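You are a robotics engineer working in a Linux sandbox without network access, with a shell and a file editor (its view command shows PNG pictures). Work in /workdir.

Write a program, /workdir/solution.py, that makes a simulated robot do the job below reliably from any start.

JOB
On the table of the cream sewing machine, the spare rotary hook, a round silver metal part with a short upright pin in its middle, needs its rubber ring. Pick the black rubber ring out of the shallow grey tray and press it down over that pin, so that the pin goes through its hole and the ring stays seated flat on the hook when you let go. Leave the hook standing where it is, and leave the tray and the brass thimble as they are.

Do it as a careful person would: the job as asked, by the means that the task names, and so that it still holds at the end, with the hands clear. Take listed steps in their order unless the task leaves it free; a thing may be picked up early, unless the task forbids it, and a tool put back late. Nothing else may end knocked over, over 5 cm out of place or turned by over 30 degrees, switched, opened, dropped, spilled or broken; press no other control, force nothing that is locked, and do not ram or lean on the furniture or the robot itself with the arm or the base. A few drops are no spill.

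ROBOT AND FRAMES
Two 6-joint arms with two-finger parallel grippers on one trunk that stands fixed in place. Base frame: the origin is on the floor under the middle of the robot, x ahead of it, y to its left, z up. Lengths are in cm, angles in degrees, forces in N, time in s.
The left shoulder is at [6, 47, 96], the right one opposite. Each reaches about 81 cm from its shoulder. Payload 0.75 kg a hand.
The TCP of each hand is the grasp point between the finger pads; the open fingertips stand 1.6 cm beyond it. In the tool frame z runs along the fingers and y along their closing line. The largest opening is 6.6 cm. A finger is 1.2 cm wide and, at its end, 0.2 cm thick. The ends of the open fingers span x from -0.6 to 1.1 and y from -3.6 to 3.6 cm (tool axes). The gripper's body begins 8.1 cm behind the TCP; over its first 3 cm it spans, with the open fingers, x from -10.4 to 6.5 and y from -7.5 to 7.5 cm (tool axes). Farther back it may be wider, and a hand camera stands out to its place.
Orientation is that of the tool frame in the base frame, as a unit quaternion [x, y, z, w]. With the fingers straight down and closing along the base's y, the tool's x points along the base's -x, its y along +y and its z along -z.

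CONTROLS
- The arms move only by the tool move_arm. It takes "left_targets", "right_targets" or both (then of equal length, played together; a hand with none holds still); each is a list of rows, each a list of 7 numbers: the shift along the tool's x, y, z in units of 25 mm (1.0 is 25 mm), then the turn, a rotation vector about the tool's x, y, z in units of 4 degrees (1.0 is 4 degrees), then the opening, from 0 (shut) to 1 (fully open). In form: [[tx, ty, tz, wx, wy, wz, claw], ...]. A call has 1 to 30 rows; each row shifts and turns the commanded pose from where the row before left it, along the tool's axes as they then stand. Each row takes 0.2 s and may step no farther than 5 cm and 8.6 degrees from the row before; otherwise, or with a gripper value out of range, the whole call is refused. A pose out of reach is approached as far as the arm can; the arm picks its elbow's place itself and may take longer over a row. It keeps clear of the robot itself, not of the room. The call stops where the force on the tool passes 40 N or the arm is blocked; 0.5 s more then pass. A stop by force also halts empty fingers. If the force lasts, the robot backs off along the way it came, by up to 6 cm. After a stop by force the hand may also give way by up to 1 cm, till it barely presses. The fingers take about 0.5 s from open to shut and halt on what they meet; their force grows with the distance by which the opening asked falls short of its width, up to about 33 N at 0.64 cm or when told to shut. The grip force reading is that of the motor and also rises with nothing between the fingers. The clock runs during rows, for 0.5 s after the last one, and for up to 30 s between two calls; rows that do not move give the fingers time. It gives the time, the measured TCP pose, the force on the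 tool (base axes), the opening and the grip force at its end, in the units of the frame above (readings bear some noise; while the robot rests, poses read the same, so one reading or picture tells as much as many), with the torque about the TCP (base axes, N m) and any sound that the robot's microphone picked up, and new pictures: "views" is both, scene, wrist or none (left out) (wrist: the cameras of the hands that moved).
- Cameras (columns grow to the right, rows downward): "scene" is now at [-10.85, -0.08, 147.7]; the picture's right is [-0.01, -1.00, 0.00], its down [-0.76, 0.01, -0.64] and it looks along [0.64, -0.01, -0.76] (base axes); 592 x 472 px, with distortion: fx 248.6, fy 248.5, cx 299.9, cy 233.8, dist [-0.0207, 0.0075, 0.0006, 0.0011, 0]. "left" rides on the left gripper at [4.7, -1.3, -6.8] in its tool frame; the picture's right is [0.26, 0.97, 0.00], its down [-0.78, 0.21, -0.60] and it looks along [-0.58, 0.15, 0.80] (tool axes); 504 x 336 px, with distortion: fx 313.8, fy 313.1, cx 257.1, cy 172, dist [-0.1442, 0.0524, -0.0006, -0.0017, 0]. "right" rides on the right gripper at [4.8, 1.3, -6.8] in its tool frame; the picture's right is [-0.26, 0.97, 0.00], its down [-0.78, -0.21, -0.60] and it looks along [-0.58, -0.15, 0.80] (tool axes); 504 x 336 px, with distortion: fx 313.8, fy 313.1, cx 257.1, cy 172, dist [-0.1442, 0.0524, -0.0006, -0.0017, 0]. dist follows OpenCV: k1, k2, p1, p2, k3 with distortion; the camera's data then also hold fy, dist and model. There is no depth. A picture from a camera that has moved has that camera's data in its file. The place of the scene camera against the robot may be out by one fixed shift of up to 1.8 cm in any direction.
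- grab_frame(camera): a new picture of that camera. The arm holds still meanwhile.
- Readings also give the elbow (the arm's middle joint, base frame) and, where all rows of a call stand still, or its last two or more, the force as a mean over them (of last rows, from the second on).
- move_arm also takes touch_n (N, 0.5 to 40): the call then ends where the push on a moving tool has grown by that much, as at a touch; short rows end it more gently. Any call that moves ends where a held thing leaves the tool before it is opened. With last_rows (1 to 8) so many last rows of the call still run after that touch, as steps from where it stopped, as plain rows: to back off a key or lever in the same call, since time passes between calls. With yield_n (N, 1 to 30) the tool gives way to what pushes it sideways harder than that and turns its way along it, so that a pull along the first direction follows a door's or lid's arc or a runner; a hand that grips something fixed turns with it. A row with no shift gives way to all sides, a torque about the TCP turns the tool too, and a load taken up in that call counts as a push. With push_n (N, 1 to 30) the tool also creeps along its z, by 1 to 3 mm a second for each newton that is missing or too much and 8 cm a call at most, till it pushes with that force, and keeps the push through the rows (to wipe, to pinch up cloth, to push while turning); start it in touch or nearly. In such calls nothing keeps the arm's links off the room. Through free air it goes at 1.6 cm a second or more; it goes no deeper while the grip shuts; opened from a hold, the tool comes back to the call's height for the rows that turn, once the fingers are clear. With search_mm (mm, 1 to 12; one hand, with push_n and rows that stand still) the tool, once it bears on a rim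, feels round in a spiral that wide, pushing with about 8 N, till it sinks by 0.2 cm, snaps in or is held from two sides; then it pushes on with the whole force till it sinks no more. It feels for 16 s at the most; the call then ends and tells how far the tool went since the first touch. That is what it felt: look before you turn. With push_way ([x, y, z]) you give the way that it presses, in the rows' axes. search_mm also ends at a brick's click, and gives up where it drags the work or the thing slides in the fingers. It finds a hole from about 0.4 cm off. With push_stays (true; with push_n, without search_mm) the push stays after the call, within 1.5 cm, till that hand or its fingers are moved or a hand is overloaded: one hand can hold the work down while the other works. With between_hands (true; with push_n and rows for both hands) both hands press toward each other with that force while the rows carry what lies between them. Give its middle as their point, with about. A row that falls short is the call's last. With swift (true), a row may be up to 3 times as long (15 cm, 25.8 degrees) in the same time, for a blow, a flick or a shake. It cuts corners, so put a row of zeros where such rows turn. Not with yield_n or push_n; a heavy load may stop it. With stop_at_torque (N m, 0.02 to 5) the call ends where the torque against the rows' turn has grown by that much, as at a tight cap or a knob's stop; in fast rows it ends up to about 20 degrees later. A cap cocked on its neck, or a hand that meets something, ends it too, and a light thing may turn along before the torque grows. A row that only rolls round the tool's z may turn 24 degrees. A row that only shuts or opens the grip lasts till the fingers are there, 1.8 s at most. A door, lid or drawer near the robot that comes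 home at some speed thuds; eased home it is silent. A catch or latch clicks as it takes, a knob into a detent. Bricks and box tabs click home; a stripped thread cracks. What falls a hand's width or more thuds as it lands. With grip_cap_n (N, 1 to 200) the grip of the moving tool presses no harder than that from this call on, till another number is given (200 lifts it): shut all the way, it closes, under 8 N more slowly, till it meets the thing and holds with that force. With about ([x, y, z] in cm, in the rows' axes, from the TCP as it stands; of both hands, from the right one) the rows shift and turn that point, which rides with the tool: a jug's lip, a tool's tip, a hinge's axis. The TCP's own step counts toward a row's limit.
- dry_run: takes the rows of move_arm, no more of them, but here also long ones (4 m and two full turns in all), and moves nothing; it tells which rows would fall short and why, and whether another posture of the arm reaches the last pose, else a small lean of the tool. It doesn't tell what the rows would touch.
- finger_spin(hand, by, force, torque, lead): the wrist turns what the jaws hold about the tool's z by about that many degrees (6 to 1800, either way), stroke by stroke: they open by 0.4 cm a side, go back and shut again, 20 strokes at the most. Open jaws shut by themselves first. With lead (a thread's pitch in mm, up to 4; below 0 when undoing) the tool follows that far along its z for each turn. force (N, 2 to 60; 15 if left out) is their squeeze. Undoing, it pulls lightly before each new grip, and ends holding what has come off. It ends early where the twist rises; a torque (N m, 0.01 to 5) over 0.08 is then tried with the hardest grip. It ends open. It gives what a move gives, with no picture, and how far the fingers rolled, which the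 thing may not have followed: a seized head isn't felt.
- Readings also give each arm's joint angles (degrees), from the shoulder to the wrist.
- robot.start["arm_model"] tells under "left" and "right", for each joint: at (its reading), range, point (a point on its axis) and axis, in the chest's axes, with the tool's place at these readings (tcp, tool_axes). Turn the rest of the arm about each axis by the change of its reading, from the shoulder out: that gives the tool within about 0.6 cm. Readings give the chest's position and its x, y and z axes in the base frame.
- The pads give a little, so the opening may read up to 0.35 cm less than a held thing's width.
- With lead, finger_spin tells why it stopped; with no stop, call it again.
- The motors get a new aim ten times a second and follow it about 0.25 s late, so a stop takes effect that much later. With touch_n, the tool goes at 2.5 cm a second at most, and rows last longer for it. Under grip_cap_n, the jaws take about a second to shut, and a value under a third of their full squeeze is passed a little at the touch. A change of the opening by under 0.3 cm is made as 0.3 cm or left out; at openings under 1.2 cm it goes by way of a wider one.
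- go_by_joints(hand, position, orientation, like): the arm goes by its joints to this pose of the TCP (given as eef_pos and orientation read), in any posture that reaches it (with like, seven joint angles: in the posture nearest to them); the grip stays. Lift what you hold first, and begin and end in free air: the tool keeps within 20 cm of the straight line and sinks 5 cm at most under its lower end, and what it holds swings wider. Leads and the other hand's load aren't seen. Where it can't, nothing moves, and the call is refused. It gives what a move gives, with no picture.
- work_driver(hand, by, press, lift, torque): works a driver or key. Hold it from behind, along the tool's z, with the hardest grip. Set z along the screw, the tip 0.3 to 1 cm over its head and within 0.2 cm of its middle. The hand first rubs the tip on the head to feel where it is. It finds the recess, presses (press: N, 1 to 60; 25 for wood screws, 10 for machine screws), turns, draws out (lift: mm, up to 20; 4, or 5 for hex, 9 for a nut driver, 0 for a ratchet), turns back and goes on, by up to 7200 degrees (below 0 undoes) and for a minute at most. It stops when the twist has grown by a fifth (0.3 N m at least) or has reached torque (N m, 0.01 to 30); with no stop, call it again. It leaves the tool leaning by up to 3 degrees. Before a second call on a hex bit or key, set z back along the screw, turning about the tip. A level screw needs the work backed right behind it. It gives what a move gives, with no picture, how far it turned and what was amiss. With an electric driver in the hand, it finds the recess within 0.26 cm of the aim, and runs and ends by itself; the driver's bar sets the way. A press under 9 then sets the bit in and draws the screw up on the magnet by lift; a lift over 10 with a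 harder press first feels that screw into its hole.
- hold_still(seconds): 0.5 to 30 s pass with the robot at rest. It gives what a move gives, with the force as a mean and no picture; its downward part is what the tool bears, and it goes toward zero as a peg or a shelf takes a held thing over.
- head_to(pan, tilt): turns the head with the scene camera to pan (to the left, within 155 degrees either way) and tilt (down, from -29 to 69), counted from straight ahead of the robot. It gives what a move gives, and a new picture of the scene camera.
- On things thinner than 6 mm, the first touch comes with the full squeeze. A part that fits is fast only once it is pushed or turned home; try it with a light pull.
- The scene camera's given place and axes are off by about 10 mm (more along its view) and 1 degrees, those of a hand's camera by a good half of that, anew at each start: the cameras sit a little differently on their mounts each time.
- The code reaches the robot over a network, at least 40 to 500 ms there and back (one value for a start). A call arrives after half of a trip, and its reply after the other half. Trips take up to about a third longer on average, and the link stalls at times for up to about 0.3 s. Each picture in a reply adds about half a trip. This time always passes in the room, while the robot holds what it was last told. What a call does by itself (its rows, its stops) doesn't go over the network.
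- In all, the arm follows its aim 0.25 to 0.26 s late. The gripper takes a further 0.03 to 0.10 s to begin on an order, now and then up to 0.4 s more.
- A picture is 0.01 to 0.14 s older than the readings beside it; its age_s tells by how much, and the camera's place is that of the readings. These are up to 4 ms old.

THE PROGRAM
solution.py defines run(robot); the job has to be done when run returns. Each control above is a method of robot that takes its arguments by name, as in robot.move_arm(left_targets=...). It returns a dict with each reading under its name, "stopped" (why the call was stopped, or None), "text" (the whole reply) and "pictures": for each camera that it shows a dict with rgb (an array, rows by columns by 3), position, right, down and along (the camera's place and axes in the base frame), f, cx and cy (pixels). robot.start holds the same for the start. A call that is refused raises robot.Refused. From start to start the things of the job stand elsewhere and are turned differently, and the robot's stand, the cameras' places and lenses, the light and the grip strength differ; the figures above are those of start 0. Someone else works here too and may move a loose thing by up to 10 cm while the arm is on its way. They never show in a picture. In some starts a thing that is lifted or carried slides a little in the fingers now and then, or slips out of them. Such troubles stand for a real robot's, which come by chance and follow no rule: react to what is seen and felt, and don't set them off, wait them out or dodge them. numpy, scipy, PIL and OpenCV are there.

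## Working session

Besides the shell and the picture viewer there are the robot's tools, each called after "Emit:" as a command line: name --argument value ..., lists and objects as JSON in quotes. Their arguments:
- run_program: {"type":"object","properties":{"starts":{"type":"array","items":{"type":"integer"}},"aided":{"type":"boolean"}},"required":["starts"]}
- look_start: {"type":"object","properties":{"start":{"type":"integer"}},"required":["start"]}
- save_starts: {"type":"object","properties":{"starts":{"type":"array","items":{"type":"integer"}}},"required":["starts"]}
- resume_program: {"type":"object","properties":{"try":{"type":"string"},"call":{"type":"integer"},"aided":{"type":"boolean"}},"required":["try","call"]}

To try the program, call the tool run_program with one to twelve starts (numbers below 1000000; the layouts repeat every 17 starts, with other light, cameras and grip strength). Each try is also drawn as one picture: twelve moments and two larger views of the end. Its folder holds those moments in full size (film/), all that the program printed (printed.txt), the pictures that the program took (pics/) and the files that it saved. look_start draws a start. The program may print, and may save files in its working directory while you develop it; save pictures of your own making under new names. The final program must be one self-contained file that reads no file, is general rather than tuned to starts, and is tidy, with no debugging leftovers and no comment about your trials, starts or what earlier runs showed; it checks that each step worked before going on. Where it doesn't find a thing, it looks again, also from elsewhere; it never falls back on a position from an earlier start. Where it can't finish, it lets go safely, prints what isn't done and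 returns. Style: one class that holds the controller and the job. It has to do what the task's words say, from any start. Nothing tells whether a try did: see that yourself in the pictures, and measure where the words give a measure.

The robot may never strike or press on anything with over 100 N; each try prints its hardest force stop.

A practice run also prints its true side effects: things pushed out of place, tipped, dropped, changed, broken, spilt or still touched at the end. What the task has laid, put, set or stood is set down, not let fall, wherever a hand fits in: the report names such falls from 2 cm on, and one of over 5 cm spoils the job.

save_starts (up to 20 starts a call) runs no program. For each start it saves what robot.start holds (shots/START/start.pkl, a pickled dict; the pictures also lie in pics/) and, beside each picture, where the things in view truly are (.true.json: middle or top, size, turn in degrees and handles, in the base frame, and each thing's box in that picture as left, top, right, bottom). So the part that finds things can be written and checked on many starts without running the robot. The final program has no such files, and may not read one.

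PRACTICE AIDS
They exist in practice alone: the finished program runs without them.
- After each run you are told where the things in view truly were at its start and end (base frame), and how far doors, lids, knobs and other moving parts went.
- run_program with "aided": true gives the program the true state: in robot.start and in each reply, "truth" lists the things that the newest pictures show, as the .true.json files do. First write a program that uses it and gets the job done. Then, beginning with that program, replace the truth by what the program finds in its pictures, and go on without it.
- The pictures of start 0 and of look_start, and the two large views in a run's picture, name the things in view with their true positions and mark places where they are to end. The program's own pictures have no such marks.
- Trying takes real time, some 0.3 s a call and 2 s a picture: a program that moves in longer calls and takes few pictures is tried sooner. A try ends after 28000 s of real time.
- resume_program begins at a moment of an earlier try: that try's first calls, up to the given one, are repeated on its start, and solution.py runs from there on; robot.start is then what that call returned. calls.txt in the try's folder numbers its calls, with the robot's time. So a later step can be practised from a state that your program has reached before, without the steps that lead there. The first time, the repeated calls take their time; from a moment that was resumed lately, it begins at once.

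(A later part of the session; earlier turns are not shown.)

```bash
cd /workdir && sed -n 1,500p solution.py
```

```text
"""Takes the rubber ring out of the tray and presses it down over the pin of the rotary hook.

The hand cameras measure ring, hook and fingertips by fitting edge models of them to the
pictures, so every fine move is made relative to the fingertips as they are seen.
Lengths are in cm; a pose is a pair of position and axes.
"""
import itertools

import cv2
import numpy as np
from scipy.spatial.transform import Rotation

UP = np.array([0.0, 0.0, 1.0])
LEVEL = np.eye(3)

SIDE = {"left": 1, "right": -1}
SHOULDER = {hand: np.array([6.0, 47.0 * side, 96.0]) for hand, side in SIDE.items()}
ARM_LENGTH = 60.6
WRIST_REACH = 55.5
HAND_LENGTH = 21.6
MAX_LEAN = np.radians(32)
FULL_REACH = ARM_LENGTH + HAND_LENGTH * np.sin(MAX_LEAN)
SIGHT_ANGLE = np.radians(29)  # between the fingers and the camera's line to their tips
FINGERTIPS = np.array([0.5, 0.0, 1.6])
FULL_OPENING = 6.6
NARROW_OPENING = 4.2
PINCH_OPENING = 2.1
FLOOR_GAP = 0.03
GRIP_FORCE = 14
CARRY_HEIGHT = 3.4
PRESS_DEPTH = 0.75
INWARD_AIM = 0.04  # the arm gives way outward when the ring brushes the pin

# The stops on the way down to the ring: height, step, and the miss allowed sideways and upward.
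DESCENT = ((4.0, 2.5, 1.0, 1.0), (2.0, 1.2, 1.0, 1.0), (0.8, 0.5, 0.45, 0.5), (0, 0.3, 0.33, 0.12))

# How far a joint trails its command when it runs down and up. Lifting the shoulder takes more
# the farther the arm is out.
JOINT_PLAY = np.radians([[-0.2, -0.85, -0.5, -0.3, -0.25, -0.25], [0.2, 0.45, 0.4, 0.3, 0.2, 0.25]])
JOINT_SAG = np.array([0, -0.025, 0, 0, 0, 0])

# Where a hand waits or surveys the table from: inward turn about the shoulder, radius, height.
PARKED = (34, 27, 98)
STATIONS = [(hand, station) for station in ((42, 34, 96), (60, 34, 96), (24, 32, 98), (50, 25, 94))
            for hand in SIDE]

# Profiles of the two round parts, as (radius, height, weight of that edge in a fit).
# The ring's origin is its centre, the hook's the middle of the face that the pin stands on.
PROFILE = {
    "ring": np.array([(1.37, -0.3, 0), (1.5, 0, 1), (1.37, 0.3, 1), (1.06, 0.3, 1), (0.93, 0, 1),
                      (1.06, -0.3, 0)]),
    "hook": np.array([(0, -1.6, 0), (1.6, -1.6, 0), (1.7, -0.48, 0.5), (1.47, 0, 1), (0.65, 0, 1),
                      (0.65, 1.01, 0.5), (0.55, 1.2, 1), (0, 1.2, 0)]),
}
# How a ring comes to rest on, against or beside the hook: radius, height and slant in radians.
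RESTS = ((0, 0.3, 0), (0.5, 0.9, 0.5), (0.8, 1, 0.65), (1.3, 0.5, 1),
         (1.55, -0.25, 1.08), (1.75, -0.3, 0.95), (2, -0.4, 0.85), (2.5, -0.6, 0.6),
         (3.2, -1.3, 0), (3.7, -1.3, 0), (4.2, -1.3, 0), (4.7, -1.3, 0))
RING_WIDTH = 3.0
RING_WALL = 0.75
RING_MEAN_RADIUS = 1.215
RING_HALF_HEIGHT = 0.3
MAX_RING_TILT = 18
HOOK_HEIGHT = 1.6
PIN_RADIUS = 0.65
PIN_HEIGHT = 1.2
OVER_PIN = PIN_HEIGHT + RING_HALF_HEIGHT
ENTRY_GAP = 0.95  # so far above its seat the ring begins to surround the pin
THREADED_GAP = 0.7
ROUGH_HEIGHT = {"ring": 73.6, "hook": 74.6}  # only sets the size at which a search begins
LEAD_SCORE = 0.62
HELD_SCORE = 0.5
SEEN_SCORE = 0.42
FAINT_SCORE = 0.3
SAME_PLACE = 4  # how far two distant sightings of one thing may differ


# Geometry

def unit(vector):
    return vector / np.linalg.norm(vector, axis=-1, keepdims=True)


def turn(rotvec):
    return Rotation.from_rotvec(rotvec).as_matrix()


def twist(start, end):
    """Shift and rotation vector from one pose to another."""
    return np.r_[end[0] - start[0], Rotation.from_matrix(end[1] @ start[1].T).as_rotvec()]


def moved(pose, change):
    return pose[0] + change[:3], turn(change[3:]) @ pose[1]


def steps_for(change, length, degrees):
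    """How many steps of at most that size a change of pose takes."""
    shift, angle = np.linalg.norm(change[:3]), np.degrees(np.linalg.norm(change[3:]))
    return int(max(shift / length, angle / degrees)) + 1


def attitude(heading, lean):
    """Tool axes with a level closing line and the fingers pointing down, leaning ahead."""
    return turn(UP * heading) @ np.diag([-1.0, 1.0, -1.0]) @ turn([0, -lean, 0])


def ahead(heading):
    return np.array([np.cos(heading), np.sin(heading), 0.0])


def circle(radius):
    return radius * np.array([ahead(angle) for angle in np.linspace(0, 2 * np.pi, 60)])


def grid(values, dimensions):
    return np.array(list(itertools.product(values, repeat=dimensions)))


def apart(a, b):
    """Horizontal distance."""
    return np.linalg.norm((a - b)[:2])


def tilt(axes):
    return np.degrees(np.arccos(np.clip(axes[2, 2], -1, 1)))


def stretch(hand, position, axes):
    """Distance from shoulder to wrist with the fingertips at that pose."""
    return np.linalg.norm(position - HAND_LENGTH * axes[:, 2] - SHOULDER[hand])


# Pictures

def make_view(picture, position, axes):
    """A picture with its camera pose and, per pixel, how far the camera can see."""
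    grey = np.sqrt(picture["rgb"].astype(np.float32).mean(2) + 8)
    return dict(picture, position=position, axes=axes, grey=grey, slopes={},
                bright=np.percentile(grey, 90), free=np.full_like(grey, 1e3))


def project(view, points):
    local = (points - view["position"]) @ view["axes"]
    depth = np.maximum(local[..., 2], 1.0)
    x, y = local[..., 0] / depth, local[..., 1] / depth
    k1, k2, p1, p2, k3 = view["dist"]
    r2 = np.minimum(x * x + y * y, 4.0)
    gain = 1 + r2 * (k1 + r2 * (k2 + r2 * k3))
    u = x * gain + 2 * p1 * x * y + p2 * (r2 + 2 * x * x)
    v = y * gain + 2 * p2 * x * y + p1 * (r2 + 2 * y * y)
    return np.stack([view["f"] * u + view["cx"], view["fy"] * v + view["cy"]], -1)


def sight(view, pixel):
    matrix = np.array([[view["f"], 0, view["cx"]], [0, view["fy"], view["cy"]], [0, 0, 1]])
    plain = cv2.undistortPoints(np.array([[pixel]], float), matrix, np.array(view["dist"], float))
    return view["axes"] @ unit(np.append(plain, 1))


def sample(field, pixels, how=cv2.INTER_LINEAR):
    return cv2.remap(field, np.float32(pixels).reshape(-1, pixels.shape[-2], 2), None, how)


def slopes(view, blur):
    """Brightness gradients in units of the picture's grain, with soft shadows damped."""
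    if blur not in view["slopes"]:
        grey = cv2.GaussianBlur(view["grey"], (0, 0), blur)
        slope = np.dstack([cv2.Sobel(grey, -1, 1, 0), cv2.Sobel(grey, -1, 0, 1)]) / 8
        slope -= 0.8 * cv2.GaussianBlur(slope, (0, 0), 3 * blur)
        view["slopes"][blur] = slope / (np.median(np.linalg.norm(slope, axis=2)) + 0.01 / blur)
    return view["slopes"][blur]


# Edge models: rows of point, tangent, way to the lighter side (zero: either side) and weight

def finger_corners(side, opening, back):
    """The four corners of a finger's cross-section so far back from its tip."""
    at_tip = np.array([(-0.49, 0, 0), (0.49, 0, 0), (0.49, 0.19, 0), (-0.49, 0.19, 0)])
    taper = np.array([(-0.353, 0.097, -1), (0.3, 0.097, -1), (0.205, 0.432, -1), (-0.2, 0.432, -1)])
    return (at_tip + back * taper + [0, opening / 2, 0]) * [1, side, 1]


def finger_edges(opening):
    rows = []
    for side in (-1, 1):
        tip, shaft = finger_corners(side, opening, 0), finger_corners(side, opening, 2)
        for start, end, lighter in ((tip[0], shaft[0], (-1, -side, 0)),
                                    (tip[0], tip[1], (0, -side, 1)),
                                    (tip[2], shaft[2], (1, side, 0))):
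            rows += [np.r_[point, unit(end - start), lighter, 1]
                     for point in np.linspace(start, end, 16)[1:-1]]
    return np.array(rows)


def in_solid(profile, points):
    radius, height = np.hypot(points[..., 0], points[..., 1]), points[..., 2]
    inside = np.zeros(radius.shape, bool)
    for (r0, z0), (r1, z1) in zip(profile, np.roll(profile, -1, 0)):
        if z0 != z1:
            wall = r0 + (height - z0) * (r1 - r0) / (z1 - z0)
            inside ^= ((z0 > height) != (z1 > height)) & (radius < wall)
    return inside


def part_edges(part, eye, density=32):
    """The edges of a part that show from the eye, all in the part's own frame."""
    profile = PROFILE[part][:, :2]
    walls = np.roll(profile, -1, 0) - profile
    bearing, span = np.arctan2(eye[1], eye[0]), np.hypot(*eye[:2])
    rows = []
    for k, (radius, height, weight) in enumerate(PROFILE[part]):
        if not weight:
            continue
        angles = bearing + np.linspace(0, 2 * np.pi, int(density * max(radius, 1)), endpoint=False)
        outward = np.c_[np.cos(angles), np.sin(angles), 0 * angles]
        points = radius * outward + height * UP
        normals = np.array([unit(dz * outward - dr * UP) for dr, dz in walls[[k - 1, k]]])
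        facing = ((eye - points) * normals).sum(2) > 0
        weights, lighter = weight * facing.any(0), 0 * points
        if part == "ring":
            # Darker than what lies behind it, lightest on top; its underside is lost in shadow.
            contour, crest = facing[0] != facing[1], unit(normals.sum(0))
            lighter = np.where(contour[:, None], crest, outward * (RING_MEAN_RADIUS - radius))
            lit = contour & (((eye - points) * crest).sum(1) < 0.6 * span)
            weights = weights * (np.where(contour, 1, 0.7) if height > 0 else lit)
        rows.append(np.c_[points, np.cross(UP, outward), lighter, weights][weights > 0])
        if walls[k, 0] == 0:
            for side in (-1, 1):
                flank = radius * ahead(bearing + side * np.arccos(min(1, radius / span)))
                rows += [np.r_[flank + (height + share * walls[k, 1]) * UP, UP, 0, 0, 0, weight]
                         for share in np.linspace(0.1, 0.9, density // 4)]
    edges = np.vstack(rows)
    rays = edges[:, None, :3] + unit(eye - edges[:, None, :3]) * np.linspace(0.03, 3, 40)[:, None]
    return edges[~in_solid(profile, rays).any(1)]


def outline(view, edges, pose):
    """Pixels of the edges, and their normals, polarities and weights."""
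    points, tangents, lighter = (edges[:, i:i + 3] @ pose[1].T for i in (0, 3, 6))
    pixels = project(view, pose[0] + points)
    normals = unit((project(view, pose[0] + points + 0.01 * tangents) - pixels)[:, ::-1] * [1, -1])
    signs = np.sign(((project(view, pose[0] + points + 0.01 * lighter) - pixels) * normals).sum(1))
    return [np.float32(values) for values in (pixels, normals, signs, edges[:, 9])]


def hide_behind_fingers(view, tips, opening):
    for side in (-1, 1):
        corners = np.vstack([finger_corners(side, opening, back) for back in (0, 2, 4, 6.5)])
        hull = cv2.convexHull(np.int32(project(view, tips[0] + corners @ tips[1].T)))
        cv2.fillConvexPoly(view["free"], hull, 0)
        cv2.polylines(view["free"], [hull], True, 0, 5)


def behind(view, part, pose):
    """The view with what the ring, or the hook's pin, covers marked as hidden."""
    if part == "ring":
        size, balls = RING_HALF_HEIGHT, circle(RING_MEAN_RADIUS)
    else:
        size, balls = PIN_RADIUS, [share * PIN_HEIGHT * UP for share in (0.6, 0.8, 1)]
    cover = view["free"].copy()
    for ball in pose[0] + balls @ pose[1].T:
        distance = np.linalg.norm(ball - view["position"])
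        centre = np.int32(project(view, ball)).tolist()
        cv2.circle(cover, centre, int(size * view["f"] / distance) + 4, distance - 0.8, -1)
    return dict(view, free=np.minimum(view["free"], cover))


# Fitting

def across_and_along(slope, normals, signs):
    across = slope[..., 0] * normals[:, 0] + slope[..., 1] * normals[:, 1]
    along = slope[..., 0] * normals[:, 1] - slope[..., 1] * normals[:, 0]
    return np.where(signs == 0, np.abs(across), across * signs), np.abs(along)


def agreement(slope, normals, signs):
    """Near 1 on an edge that runs as the model's does, near 0 on average elsewhere."""
    across, along = across_and_along(slope, normals, signs)
    return (np.maximum(across, 0) ** 2 - along ** 2) / (across ** 2 + along ** 2 + 2)


def strength(slope, normals, signs):
    across, along = across_and_along(slope, normals, signs)
    return np.log1p(np.maximum(across - along, 0))


def fit(view, model, pose, stages):
    """Score and refined pose of a model. A stage is a blur and spreads in pixels and degrees."""
    random = np.random.default_rng(0)
    for blur, spread, degrees in stages:
        slope, ray = slopes(view, blur), pose[0] - view["position"]
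        edges = model(-ray @ pose[1])
        pixels, normals, signs, weights = outline(view, edges, pose)
        distances = np.linalg.norm(ray + edges[:, :3] @ pose[1].T, axis=1)
        shown = weights * (sample(view["free"], pixels, cv2.INTER_NEAREST)[0] > distances)
        sideways = np.cross(ray, view["axes"][:, 1]) / view["f"]
        moves = np.zeros((5, 6))
        moves[:3, :3] = sideways, np.cross(unit(ray), sideways), ray / np.linalg.norm(pixels.std(0))
        moves[3:, 3:] = pose[1].T[:2] * np.radians(degrees)
        moves[:3] *= [[spread], [spread], [min(spread, 0.08 * np.linalg.norm(pixels.std(0)))]]
        flow = np.array([outline(view, edges, moved(pose, m / 20))[0] - pixels for m in moves]) * 20
        best = np.zeros((1, 5), np.float32)
        for k in range(7):
            trials = np.repeat(best, 600 // len(best) if k else 3000, 0)
            trials += random.standard_normal(trials.shape, np.float32) / 2 ** k
            trials = np.vstack([best, trials])
            shifted = pixels + np.tensordot(trials, flow, 1)
            merit = strength(sample(slope, shifted), normals, signs) @ shown
            best = trials[np.argsort(-merit, kind="stable")[:20 - 3 * k]]
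        pose = moved(pose, best[0] @ moves)
    score = agreement(sample(slope, outline(view, edges, pose)[0]), normals, signs)[0] @ shown
    return score / max(shown.sum(), weights.sum() / 2), pose


def scan(view, part, height, around=None, tile=42):
    """The places at about that height, near a pixel if given, that look most like the part."""
    rows, columns = view["grey"].shape
    hits = []
    for middle in itertools.product(range(tile // 2, columns, tile), range(tile // 2, rows, tile)):
        ray = sight(view, middle)
        distance = (height - view["position"][2]) / min(ray[2], -1e-3)
        if ray[2] > -0.3 or not 5 < distance < 60:
            continue
        if around is not None and np.linalg.norm(around - middle) > 0.25 * view["f"] + tile / 2:
            continue
        stride = 1 if distance > 20 else 2
        centres = grid(range(-tile // 2, tile // 2, stride), 2) + middle
        pose = view["position"] + ray * distance, LEVEL
        pixels, normals, signs, weights = outline(view, part_edges(part, -ray * distance, 14), pose)
        options = []
        for scale in (0.86, 0.93, 1, 1.07, 1.15):
            trials = np.float32(centres)[:, None] + np.float32((pixels - middle) * scale)
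            scores = agreement(sample(slopes(view, 0.8 * stride), trials), normals, signs) @ weights
            place = view["position"] + sight(view, centres[scores.argmax()]) * distance / scale
            options.append((scores.max() / weights.sum(), place))
        hits.append(max(options, key=lambda hit: hit[0]))
    return [place for _, place in sorted(hits, key=lambda hit: -hit[0])[:8]]


def plausible(view, part, pose):
    """Rules out brass, a part seen edge-on, one that leans too much and a ring that is not dark."""
    middle = project(view, pose[0] + grid((-0.6, 0, 0.6), 3))
    red, _, blue = sample(view["rgb"], middle)[0].T + 10.0
    if np.median(red / blue) > 1.6 or unit(view["position"] - pose[0]) @ pose[1][:, 2] < 0.3:
        return False
    if part == "hook":
        return tilt(pose[1]) < 14
    top = project(view, pose[0] + (circle(RING_MEAN_RADIUS) + RING_HALF_HEIGHT * UP) @ pose[1].T)
    return tilt(pose[1]) < 62 and np.median(sample(view["grey"], top)) < 0.84 * view["bright"]


def seeds(view, part, expected, leaning):
    """Poses from which to begin a fit, each with the coarse stages that it needs."""
    if expected is None:
        return [((place, LEVEL), []) for place in scan(view, part, ROUGH_HEIGHT[part])]
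    places = scan(view, part, expected[0][2], project(view, expected[0]))
    poses = [(expected, []), (expected, [(2.4, 8, 2)])] + [((place, LEVEL), []) for place in places]
    if part == "ring":
        hinge = unit(np.cross(expected[0] - view["position"], UP))
        poses += [((expected[0], turn(hinge * np.radians(degrees))), [(1.6, 4, 8)])
                  for degrees in (-30, -15, 0, 15, 30)]
    if leaning:
        poses += [((place, turn(ahead(bearing) * np.radians(38))), [(2.4, 12, 8), (1.6, 4, 6)])
                  for place in [expected[0]] + places[:3]
                  for bearing in np.radians(range(0, 360, 45))]
    return poses


def sightings(view, part, expected=None, leaning=False):
    """Scores and poses of what may be the part, near a pose or anywhere, likeliest first."""
    found = []
    for seed, stages in seeds(view, part, expected, leaning):
        score, (place, axes) = fit(view, lambda eye: part_edges(part, eye), seed,
                                   stages + [(0.8, 2, 4), (0.8, 0.4, 1)])
        slack = 1 + 0.12 * np.linalg.norm(place - view["position"])
        if expected is None:
            near, askew = abs(place[2] - ROUGH_HEIGHT[part]) < slack, 0
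        else:
            near = np.linalg.norm(place - expected[0]) < 1.6 * slack
            askew = min(tilt(axes), tilt(expected[1].T @ axes), 16)
        if near and plausible(view, part, (place, axes)):
            found.append((0.005 * askew - score, score, (place, axes)))
    return [sighting[1:] for sighting in sorted(found, key=lambda sighting: sighting[0])]


def glimpses(view, part):
    """Scores and places of what may be the part, seen from too far to tell its height."""
    eye = view["position"]
    return [(score, eye + (place - eye) * (ROUGH_HEIGHT[part] - eye[2]) / (place - eye)[2])
            for score, (place, _) in sightings(view, part)]


def weight_near(place, leads):
    """The highest score among the leads that point to about that place."""
    return max([0] + [score for score, other in leads if apart(place, other) < SAME_PLACE])


def add_leads(view, leads):
    """Adds what a view shows to each part's leads. Earlier ones at the same place lend support."""
    found = {part: glimpses(view, part) for part in {"ring", *leads}}
    for part, earlier in list(leads.items()):
        for score, place in found[part]:
            if part == "hook" and weight_near(place, found["ring"]) > 0.5:
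                score -= 0.2  # from afar the ring passes for a faint hook
            if min(apart(place, shoulder) for shoulder in SHOULDER.values()) < FULL_REACH:
                support = max(weight_near(place, earlier) - 0.38, 0)
                leads[part] = leads[part] + [(score + support, place)]


def blackness(view, poses):
    """For each pose, how much of a ring would lie on a black band. The hook is at the origin."""
    black = np.clip(7 - 12 * view["grey"] / view["bright"], -1, 1)
    bands = cv2.GaussianBlur(black, (0, 0), 3) - cv2.GaussianBlur(black, (0, 0), 15)
    points = np.array([place + circle(RING_MEAN_RADIUS)[::3] @ axes.T for place, axes in poses])
    rays = points + np.linspace(0, 3.5, 8)[:, None, None, None] * unit(view["position"] - points)
    shown = ~in_solid(PROFILE["hook"][:, :2], rays).any(0)
    return (sample(bands * (view["free"] > 0), project(view, points)) * shown).mean(1)


def ring_by_hook(views):
    """Score and pose of a ring at the hook, judged by its silhouette, as it may show edge-on."""
    poses = [(radius * ahead(bearing) + height * UP, turn(ahead(bearing + np.pi / 2) * slant))
             for radius, height, slant in RESTS for bearing in np.radians(range(0, 360, 5))]
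    scores = np.mean([blackness(view, poses) for view in views], 0)
    return scores.max(), poses[scores.argmax()]


def clutter(view, centre, bearing):
    """How strongly edges show where a finger would stand beside the ring."""
    fan = [radius * ahead(bearing + np.radians(degrees))
           for radius in np.linspace(2, 2.9, 10) for degrees in range(-30, 31, 5)]
    slope = sample(slopes(view, 1.6), project(view, centre + fan))
    return np.log(np.maximum(np.linalg.norm(slope, axis=2) / 3, 1)).mean()


class RingFitter:
    """Controls both arms and does the job."""

    def __init__(self, robot):
        self.robot = robot
        self.state = robot.start
        self.command = {hand: self.tcp(hand) for hand in SIDE}
        self.opening = {hand: FULL_OPENING for hand in SIDE}
        self.play = {hand: JOINT_PLAY.copy() for hand in SIDE}
        self.skew = {hand: (0, LEVEL) for hand in SIDE}  # true against read tool axes, with a count
        self.mount = {hand: self.given_mount(hand) for hand in SIDE}
        self.seen = {}
        self.false_leads = {"ring": [], "hook": []}
        self.hand, self.lean = None, 0.0
        self.held = None  # the ring's pose between the fingertips
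        self.rest = None  # where it was first taken from
        self.stand = None  # where the hook stood then
        self.propped = None  # its pose from the hook's face while it leans on the hook
        self.pinch = 0  # 0: gripped across; 1 or -1: by its left or right wall
        self.tried_grips = []

    # Readings

    def tcp(self, hand):
        return (np.array(self.state[hand + "_eef_pos"], float),
                Rotation.from_quat(self.state[hand + "_orientation"]).as_matrix())

    def tips(self, hand):
        position, axes = self.tcp(hand)
        return position + axes @ FINGERTIPS, axes @ self.skew[hand][1]

    def width(self, hand):
        return self.state[hand + "_gripper_width"]

    def joints(self, hand):
        return np.radians(np.delete(self.state[hand + "_joint angles"], 2))

    def jacobian(self, hand, joints):
        model = self.robot.start["arm_model"][hand]
        axes, points, start = (np.delete(model[key], 2, 0) for key in ("axis", "point", "at"))
        rotation, shift, hinges = np.eye(3), np.zeros(3), []
        for axis, point, angle in zip(axes, points, joints - np.radians(start)):
            hinges.append((rotation @ axis, rotation @ point + shift))
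            swing = turn(axis * angle)
            rotation, shift = rotation @ swing, rotation @ (point - swing @ point) + shift
        tcp = rotation @ model["tcp"] + shift
        return np.array([np.r_[np.cross(axis, tcp - point), axis] for axis, point in hinges]).T

    def shoulder_way(self):
        """How the hand shifts and turns for each radian of the joint that lowers the arm."""
        return self.jacobian(self.hand, self.joints(self.hand))[:, 1]

    # Motion

    def send(self, hand, poses, **options):
        """Commands TCP poses one after the other. Tells whether the robot ran them to the end."""
        rows, at = [], self.command[hand]
        for pose in poses:
            way = twist(at, pose)
            count = steps_for(way, 4.8, 8.2)
            for step in [way / count] * count:
                rows.append([*(step[:3] @ at[1] / 2.5), *(np.degrees(step[3:] @ at[1]) / 4),
                             self.opening[hand] / FULL_OPENING])
                at = moved(at, step)
```

```bash
cd /workdir && sed -n 500,975p solution.py
```

```text
                at = moved(at, step)
        for first in range(0, len(rows), 30):
            targets = {hand + "_targets": np.array(rows[first:first + 30]).tolist()}
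            try:
                self.state = self.robot.move_arm(**targets, **options)
                stopped = self.state["stopped"]
            except self.robot.Refused:
                stopped = True
            if stopped:
                self.command[hand] = self.tcp(hand)
                return False
        self.command[hand] = at
        return True

    def lag(self, hand):
        """How far each joint trails its command."""
        way, joints = twist(self.tcp(hand), self.command[hand]), self.joints(hand)
        rough = np.linalg.solve(self.jacobian(hand, joints), way)
        return np.linalg.solve(self.jacobian(hand, joints + rough / 2), way)

    def move(self, hand, position, axes, step=2.5, within=0.5, tries=3, may_touch=False):
        """Takes the fingertips straight to a pose, leading each joint by the play it has shown."""
        axes = axes @ self.skew[hand][1].T
        goal = position - axes @ FINGERTIPS, axes
        low, high = self.play[hand]
        if stretch(hand, position, axes) > ARM_LENGTH - 1:
            return False
        for _ in range(tries):
            here, joints, lag = self.tcp(hand), self.joints(hand), self.lag(hand)
            way = twist(here, goal)
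            shares = np.sin(np.linspace(0, np.pi / 2, int(1.6 * steps_for(way, step, 6)) + 2))
            poses = []
            for before, share in zip(shares, shares[1:]):
                change = np.linalg.solve(self.jacobian(hand, joints), way * (share - before))
                joints = joints + change
                sag = JOINT_SAG * joints
                lag = np.clip(lag + 30 * change, low + sag, high)
                lead = self.jacobian(hand, joints + lag / 2) @ lag
                poses.append(moved(moved(here, way * share), lead))
            ran = self.send(hand, poses + poses[-1:] * 2)
            error = np.linalg.norm(self.tips(hand)[0] - position)
            if ran and error > 2:
                # The robot fell short and now counts from where it got to.
                self.command[hand] = moved(self.tcp(hand), twist(goal, poses[-1]))
            elif ran and not may_touch:
                found = np.clip(self.lag(hand), JOINT_PLAY[0] + sag - 0.025, JOINT_PLAY[1] + 0.025)
                rising, falling = lag >= high, lag <= low + sag
                np.copyto(low, np.minimum(found - sag, high - 0.002), where=falling)
                np.copyto(high, np.maximum(found, low + 0.002), where=rising)
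            if error < within or self.dropped():
                break
        return error < within

    def swing(self, drop):
        """Lowers the hand by the shoulder alone, the surest way: the other joints stay put."""
        hand, play = self.hand, self.play[self.hand]
        here, joints, lag = self.tcp(hand), self.joints(hand), self.lag(hand)
        aim = lag + np.clip(play.mean(0) - lag, -0.005, 0.005)
        aim[1] = max(play[1, 1], lag[1]) - drop / self.shoulder_way()[2]
        poses = [moved(here, self.jacobian(hand, joints + lead / 2) @ lead)
                 for lead in np.linspace(lag, aim, 7)[1:]]
        self.send(hand, poses + poses[-1:] * 2)

    def set_jaws(self, opening):
        self.opening[self.hand] = opening
        self.send(self.hand, [self.command[self.hand]] * 4, grip_cap_n=GRIP_FORCE)

    def rise(self, hand, height):
        for _ in range(3):
            position, axes = self.tips(hand)
            if position[2] < height - 0.35 and not self.dropped():
                self.move(hand, np.r_[position[:2], height], axes, step=1.2, tries=1)

    def go_to_station(self, hand, station):
        degrees, radius, height = station
        heading = -SIDE[hand] * np.radians(degrees)
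        self.rise(hand, ROUGH_HEIGHT["hook"] + 6)
        self.opening[hand] = FULL_OPENING
        position = np.r_[SHOULDER[hand][:2], height] + radius * ahead(heading)
        self.move(hand, position, attitude(heading, np.radians(-5)), step=4, within=2)

    def heading(self, point):
        way = point - SHOULDER[self.hand]
        return np.arctan2(way[1], way[0])

    def above(self, point, height, swivel=0.0, slope=None):
        """The fingertips' pose so high over a point, drawn back enough to keep it in view."""
        heading = self.heading(point) + swivel
        slope = np.tan(self.lean + np.radians(10)) if slope is None else slope
        return point + height * (UP - slope * ahead(heading)), attitude(heading, self.lean)

    # Seeing

    def given_mount(self, hand):
        """Score and pose of the hand's camera relative to the fingertips, as the robot gives it."""
        picture, (position, axes) = self.robot.start["pictures"][hand], self.tips(hand)
        camera_axes = np.array([picture["right"], picture["down"], picture["along"]]).T
        return 0.0, (picture["position"] - position) @ axes, axes.T @ camera_axes

    def look(self, hand):
        """Takes a picture. The clearest sight of the fingertips yet tells where the camera sits."""
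        picture, opening = self.robot.grab_frame(camera=hand)["pictures"][hand], self.width(hand)
        known, eye, camera_axes = self.mount[hand]
        if opening > FULL_OPENING - 0.2:
            view = make_view(picture, eye, camera_axes)
            score, (offset, _) = fit(view, lambda _: finger_edges(opening), (np.zeros(3), LEVEL),
                                     [(4, 18, 0), (2.4, 4, 0), (1.6, 1, 0)])
            if score > max(known, SEEN_SCORE):
                eye = eye - offset
                self.mount[hand] = score, eye, camera_axes
        position, axes = self.tips(hand)
        view = make_view(picture, position + axes @ eye, axes @ camera_axes)
        hide_behind_fingers(view, (position, axes), opening)
        return view

    def measure(self, part, view=None, within=np.inf, least=SEEN_SCORE):
        """Measures a part near where it should be, and forgets it if it does not show there."""
        view = view or self.look(self.hand)
        expected = self.seen.pop(part)
        for other, pose in self.seen.items():
            view = behind(view, other, pose)
        found = sightings(view, part, expected)
        if part == "ring" and self.held is None and all(score < LEAD_SCORE for score, _ in found):
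            found = sightings(view, part, expected, leaning=True)
        for score, pose in found:
            if score > least and np.linalg.norm(pose[0] - expected[0]) < within:
                self.seen[part] = pose
                return True
        return False

    def level_by(self, part):
        """A part that lies flat shows how far the hand truly tilts against its reading."""
        count = self.skew[self.hand][0]
        (place, part_axes), (position, axes) = self.seen[part], self.tips(self.hand)
        if tilt(part_axes) < (6 if count else 14):
            fix = turn(np.cross(part_axes[:, 2], UP) / min(count + 1, 3))
            self.skew[self.hand] = count + 1, self.tcp(self.hand)[1].T @ fix @ axes
            self.seen[part] = position + fix @ (place - position), fix @ part_axes

    def best_lead(self, part, leads):
        """Merit and place of a part's best lead; one that came to nothing before counts less."""
        failed = self.false_leads[part]
        ranked = [(score - 0.2 * sum(apart(place, other) < SAME_PLACE for other in failed), place)
                  for score, place in leads[part] if score > SEEN_SCORE]
        return max(ranked, key=lambda lead: lead[0], default=(0, None))

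    def survey(self):
        """Looks over the table, from more stations if need be, for a lead on each missing part."""
        leads = {part: [] for part in PROFILE if part not in self.seen}
        if leads and self.hand:
            self.go_to_station(self.hand, PARKED)
            self.hand = None
        for hand, station in STATIONS:
            if all(self.best_lead(part, leads)[0] > LEAD_SCORE for part in leads):
                break
            self.go_to_station(hand, station)
            add_leads(self.look(hand), leads)
        for part in leads:
            _, place = self.best_lead(part, leads)
            if place is not None:
                self.seen[part] = place, LEVEL

    def look_down_at(self, part, height, distant=False):
        """Measures a part from so high above; if it does not show, looks again from one side."""
        expected = self.seen.pop(part)
        slope, least = (1, FAINT_SCORE) if distant else (None, SEEN_SCORE)
        for swivel in (0, SIDE[self.hand] * np.pi / 4):
            if self.move(self.hand, *self.above(expected[0], height, swivel, slope), within=1):
                self.seen[part] = expected
                if self.measure(part, least=least):
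                    return True
        return False

    def inspect(self, part):
        """Confirms and measures a part from ever closer."""
        lead = self.seen[part][0]
        self.rise(self.hand, lead[2] + 5)
        self.opening[self.hand] = FULL_OPENING
        for height, distant in ((12, True), (7, False), (4, False)):
            if not self.look_down_at(part, height, distant):
                self.false_leads[part].append(lead)
                return False
            if not distant:
                self.level_by(part)
        self.set_lean()
        return True

    def look_round_hook(self):
        """Looks from several sides for a ring that has fallen on, against or beside the hook."""
        face, views = self.seen["hook"][0], []
        self.rise(self.hand, face[2] + 5)
        self.opening[self.hand] = FULL_OPENING
        for swivel in np.radians((-40, 40, 0)):
            if self.move(self.hand, *self.above(face, 5, swivel), within=1):
                view = self.look(self.hand)
                for score, (place, _) in sightings(view, "hook", self.seen["hook"])[:1]:
                    if score > SEEN_SCORE:
                        views.append(dict(view, position=view["position"] - place))
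        if len(views) > 1:
            score, (offset, axes) = ring_by_hook(views)
            if score > SEEN_SCORE:
                self.seen["ring"] = face + offset, axes
                if self.askew():
                    # Taking it a little far out keeps the pads off the hook.
                    self.propped = offset * [1.13, 1.13, 1], axes

    def find_ring(self):
        """Makes the ring out from close by: where a lead points, or else at the hook."""
        if "ring" in self.seen:
            clear = self.rest is None or apart(self.seen["ring"][0], self.seen["hook"][0]) > 5
            if clear and self.inspect("ring"):
                return True
        self.look_round_hook()
        return self.propped is not None or ("ring" in self.seen and self.inspect("ring"))

    def follow_ring(self, height):
        """Measures the ring from so high above. One that leans on the hook is placed by that."""
        part = "hook" if self.propped else "ring"
        if not self.measure(part, within=max(height, 0.8)):
            return False
        if height > 1:
            self.level_by(part)
        if self.propped:
            self.seen["ring"] = self.seen["hook"][0] + self.propped[0], self.propped[1]
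        if self.gap() < -HOOK_HEIGHT - 0.8:
            # That would be under the table top, so one of the two parts is mistaken.
            self.seen.clear()
        return bool(self.seen)

    # The job

    def lean_for(self, hand):
        """How far the fingers must lean ahead to reach every place without stretching the arm."""
        places = [place for place, _ in self.seen.values()] + [self.rest]
        farthest = max(apart(place, SHOULDER[hand]) for place in places if place is not None)
        return np.arcsin(np.clip((farthest - WRIST_REACH) / HAND_LENGTH, -1, 1))

    def set_lean(self):
        self.lean = np.clip(self.lean_for(self.hand), 0, MAX_LEAN)

    def choose_hand(self):
        if self.hand is None or self.lean_for(self.hand) > MAX_LEAN:
            self.hand, other = sorted(SIDE, key=self.lean_for)
            self.go_to_station(other, PARKED)
        self.set_lean()

    def grip_width(self):
        return RING_WALL if self.pinch else RING_WIDTH

    def holding(self):
        return self.held is not None and self.width(self.hand) > 0.55 * self.grip_width()

    def dropped(self):
        return self.held is not None and not self.holding()

    def grip_pose(self, height, swivel, pinch):
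        """A leaning fingertip stands on its rear corner, so the ring has to sit nearer to that."""
        centre, share = self.seen["ring"][0], np.sin(self.lean)
        offset = [0.6 * share, pinch * RING_MEAN_RADIUS, 0.49 * share + FLOOR_GAP]
        spot = centre - RING_HALF_HEIGHT * UP + turn(UP * (self.heading(centre) + swivel)) @ offset
        return self.above(spot, height, swivel)

    def choose_grip(self):
        """The swivel and pinch with which the fingers find room and meet the ring level."""
        view, (centre, ring_axes) = self.look(self.hand), self.seen["ring"]

        def drawback(grip):
            (swivel, pinch), (position, axes) = grip, self.grip_pose(0, *grip)
            crowding = sum(clutter(view, centre, self.heading(centre) + swivel + side * np.pi / 2)
                           for side in ([pinch] if pinch else [-1, 1]))
            slant = axes[:, 1] @ ring_axes[:, 2]
            too_far = stretch(self.hand, position, axes) > ARM_LENGTH - 2
            failures = sum(np.allclose(grip, tried, atol=0.25) for tried in self.tried_grips)
            effort = 0.2 * abs(swivel) + 0.12 * abs(pinch)
            return crowding + 10 * slant ** 2 + too_far + 0.3 * failures + effort

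        # Only a ring that has gone astray is pinched, to be put back where there is room.
        astray = self.rest is not None and apart(centre, self.rest) > RING_MEAN_RADIUS
        on_hook = self.propped or apart(centre, self.seen["hook"][0]) < 2.4
        pinches = (0, -1, 1) if astray and not on_hook else (0,)
        return min(itertools.product(np.radians(range(-90, 91, 10)), pinches), key=drawback)

    def straddle(self):
        """Comes down with a finger on either side of the ring or its wall, looking at each step."""
        grip = self.choose_grip()
        self.tried_grips.append(grip)
        self.pinch = grip[1]
        self.opening[self.hand] = PINCH_OPENING if self.pinch else NARROW_OPENING
        for height, step, aside, above in DESCENT:
            for _ in range(3):
                pose = self.grip_pose(height, *grip)
                self.move(self.hand, *pose, step, tries=1, may_touch=not height)
                if not self.follow_ring(height):
                    return False
                miss = self.tips(self.hand)[0] - self.grip_pose(height, *grip)[0]
                if np.linalg.norm(miss[:2]) < aside and miss[2] < above:
                    break
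            else:
                # A ring that leans on something can be caught higher up.
                return tilt(self.seen["ring"][1]) > 10 and np.linalg.norm(miss) < 1.2
        return True

    def grip(self):
        """Closes the fingers, and lets go again unless their opening fits the ring."""
        self.set_jaws(0)
        if not -0.33 < self.width(self.hand) - self.grip_width() < 0.2:
            self.let_go()
            return False
        if self.rest is None:
            self.rest, self.stand = self.seen["ring"][0], self.seen["hook"][0]
        self.tried_grips.clear()
        self.note_hold()
        return True

    def note_hold(self):
        (position, axes), ring = self.tips(self.hand), self.seen["ring"]
        self.held = (ring[0] - position) @ axes, axes.T @ ring[1]

    def bring(self, place, **options):
        """Takes the held ring's centre to a place, and tells whether it is still held."""
        if self.holding():
            axes = attitude(self.heading(place), self.lean)
            self.move(self.hand, place - axes @ self.held[0], axes, **options)
        return self.holding()

    def over_hook(self, height, beyond=-INWARD_AIM):
        face = self.seen["hook"][0]
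        return face + height * UP + beyond * ahead(self.heading(face))

    def gap(self):
        """How far the ring still is above its seat."""
        return self.seen["ring"][0][2] - self.seen["hook"][0][2] - RING_HALF_HEIGHT

    def askew(self):
        return tilt(self.seen["ring"][1]) > MAX_RING_TILT

    def check_hold(self, view=None):
        """Tells whether the ring shows clearly, and about level, where the fingers hold it."""
        position, axes = self.tips(self.hand)
        self.seen["ring"] = reckoned = position + axes @ self.held[0], axes @ self.held[1]
        if not (self.holding() and self.measure("ring", view, within=1, least=HELD_SCORE)):
            self.seen["ring"] = reckoned
            return False
        self.note_hold()
        return not self.askew()

    def carry(self, place, **options):
        """Brings the ring to a place over the hook and measures both from there."""
        if not self.bring(place, **options):
            return False
        view = self.look(self.hand)
        return self.check_hold(view) and self.measure("hook", view)

    def approach(self):
        """Carries the ring low over the table to where the hook shows past its edge."""
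        self.rise(self.hand, self.over_hook(OVER_PIN + 0.8)[2])
        height, angle = OVER_PIN + 1.1, self.lean + SIGHT_ANGLE
        beyond = (1.7 - height * np.sin(angle)) / np.cos(angle)
        return self.carry(self.over_hook(height, beyond), step=1.5)

    def course(self, gap):
        """The place, so far above the seat, on the shoulder's swing onto the pin."""
        way, crossing = self.shoulder_way()[:3], (ENTRY_GAP + THREADED_GAP) / 2
        return self.over_hook(RING_HALF_HEIGHT + crossing) + (gap - crossing) * way / way[2]

    def off_course(self):
        return apart(self.seen["ring"][0], self.course(self.gap()))

    def enter(self):
        """Swings the ring down until the pin is through it. Stops if it strays or tips."""
        for gap in (ENTRY_GAP, THREADED_GAP - 0.15, THREADED_GAP - 0.25):
            self.swing(self.gap() - gap)
            if not self.check_hold():
                return False
            if self.gap() < THREADED_GAP or self.off_course() > 0.25:
                break
        return self.gap() < THREADED_GAP

    def sink(self):
        """Slides the ring down the pin, which may hide much of it."""
        for enough in (0.4, 0.6):
            if self.bring(self.over_hook(RING_HALF_HEIGHT), step=0.3, tries=1, may_touch=True):
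                self.check_hold()
                if self.gap() < enough:
                    return True
        return False

    def thread(self):
        """Lines the ring up with the pin and lowers it to its seat; if it strays, begins again."""
        for tolerance in np.linspace(0.12, 0.24, 12):
            gap = PIN_HEIGHT + np.clip(self.gap() - PIN_HEIGHT, 0.35, 0.6)
            if not self.carry(self.course(gap), step=0.5, tries=1):
                return False
            if self.off_course() < tolerance and self.enter() and self.sink():
                return True
        return False

    def press(self):
        """Presses by commanding the soft shoulder joint below the seat, then takes the load off."""
        way = self.shoulder_way()
        push, relief = -PRESS_DEPTH - max(self.gap(), 0), PRESS_DEPTH + 0.7
        for lift, shares in ((push, (0.3, 0.7, 1, 1, 1)), (relief, (0.5, 1))):
            start = self.command[self.hand]
            self.send(self.hand, [moved(start, share * lift * way / way[2]) for share in shares])

    def let_go(self):
        """Opens only a little, since fingertips that touch something drag it along."""
        self.set_jaws(PINCH_OPENING if self.pinch else RING_WIDTH + 0.7)
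        self.held = None
        self.rise(self.hand, self.tips(self.hand)[0][2] + 2.5)

    def put_back(self):
        """Sets a ring that is still held down where it lay, or notes where it fell, and lets go."""
        if self.propped:
            self.seen.pop("ring", None)
            self.propped = None
        if self.holding():
            self.rise(self.hand, self.rest[2] + CARRY_HEIGHT)
            self.bring(self.rest + CARRY_HEIGHT * UP, step=1.5)
            self.bring(self.rest + 0.3 * UP, step=0.5, tries=1, may_touch=True)
            self.seen["ring"] = self.rest, LEVEL
        if self.dropped():
            self.seen["ring"] = np.r_[self.tips(self.hand)[0][:2], self.rest[2]], LEVEL
        if self.held is not None:
            self.let_go()

    def on_seat(self):
        """Whether the ring was last seen flat, round the pin, at the height of the hook's face."""
        (centre, axes), face = self.seen["ring"], self.seen["hook"][0]
        return apart(centre, face) < 1.5 and abs(self.gap()) < 0.75 and tilt(axes) < 8

    def check_seat(self):
        for height in (3, 5):
            self.seen["ring"] = self.over_hook(RING_HALF_HEIGHT), LEVEL
            if self.look_down_at("ring", height) and self.on_seat():
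                return True
        return False

    def attempt(self):
        """Goes through the job once. Gives None when it is done, else what went wrong."""
        hook_measured_by = self.hand if "hook" in self.seen else None
        self.survey()
        if "hook" not in self.seen:
            return "the hook could not be found"
        self.choose_hand()
        if self.hand != hook_measured_by and not self.inspect("hook"):
            return "the hook could not be made out from close by"
        if not self.find_ring():
            return "the ring could not be found"
        if not (self.straddle() and self.grip()):
            return "the ring could not be gripped"
        if self.pinch or self.askew():
            return "the ring could not be gripped squarely"
        if not self.on_seat() and not (self.approach() and self.thread()):
            return "the ring could not be brought over the pin"
        self.press()
        self.let_go()
        return None if self.check_seat() else "the ring is not seen to lie flat on the hook"

    def run(self, attempts=8):
        for _ in range(attempts):
            trouble = self.attempt()
            self.put_back()
            if trouble is None:
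                break
        if self.hand:
            self.go_to_station(self.hand, PARKED)
        print(f"Not done: {trouble}." if trouble else "The ring is seated on the hook.")
        if not trouble and apart(self.seen["hook"][0], self.stand) > 3:
            print("The hook no longer stands where it stood.")


def run(robot):
    RingFitter(robot).run()
```

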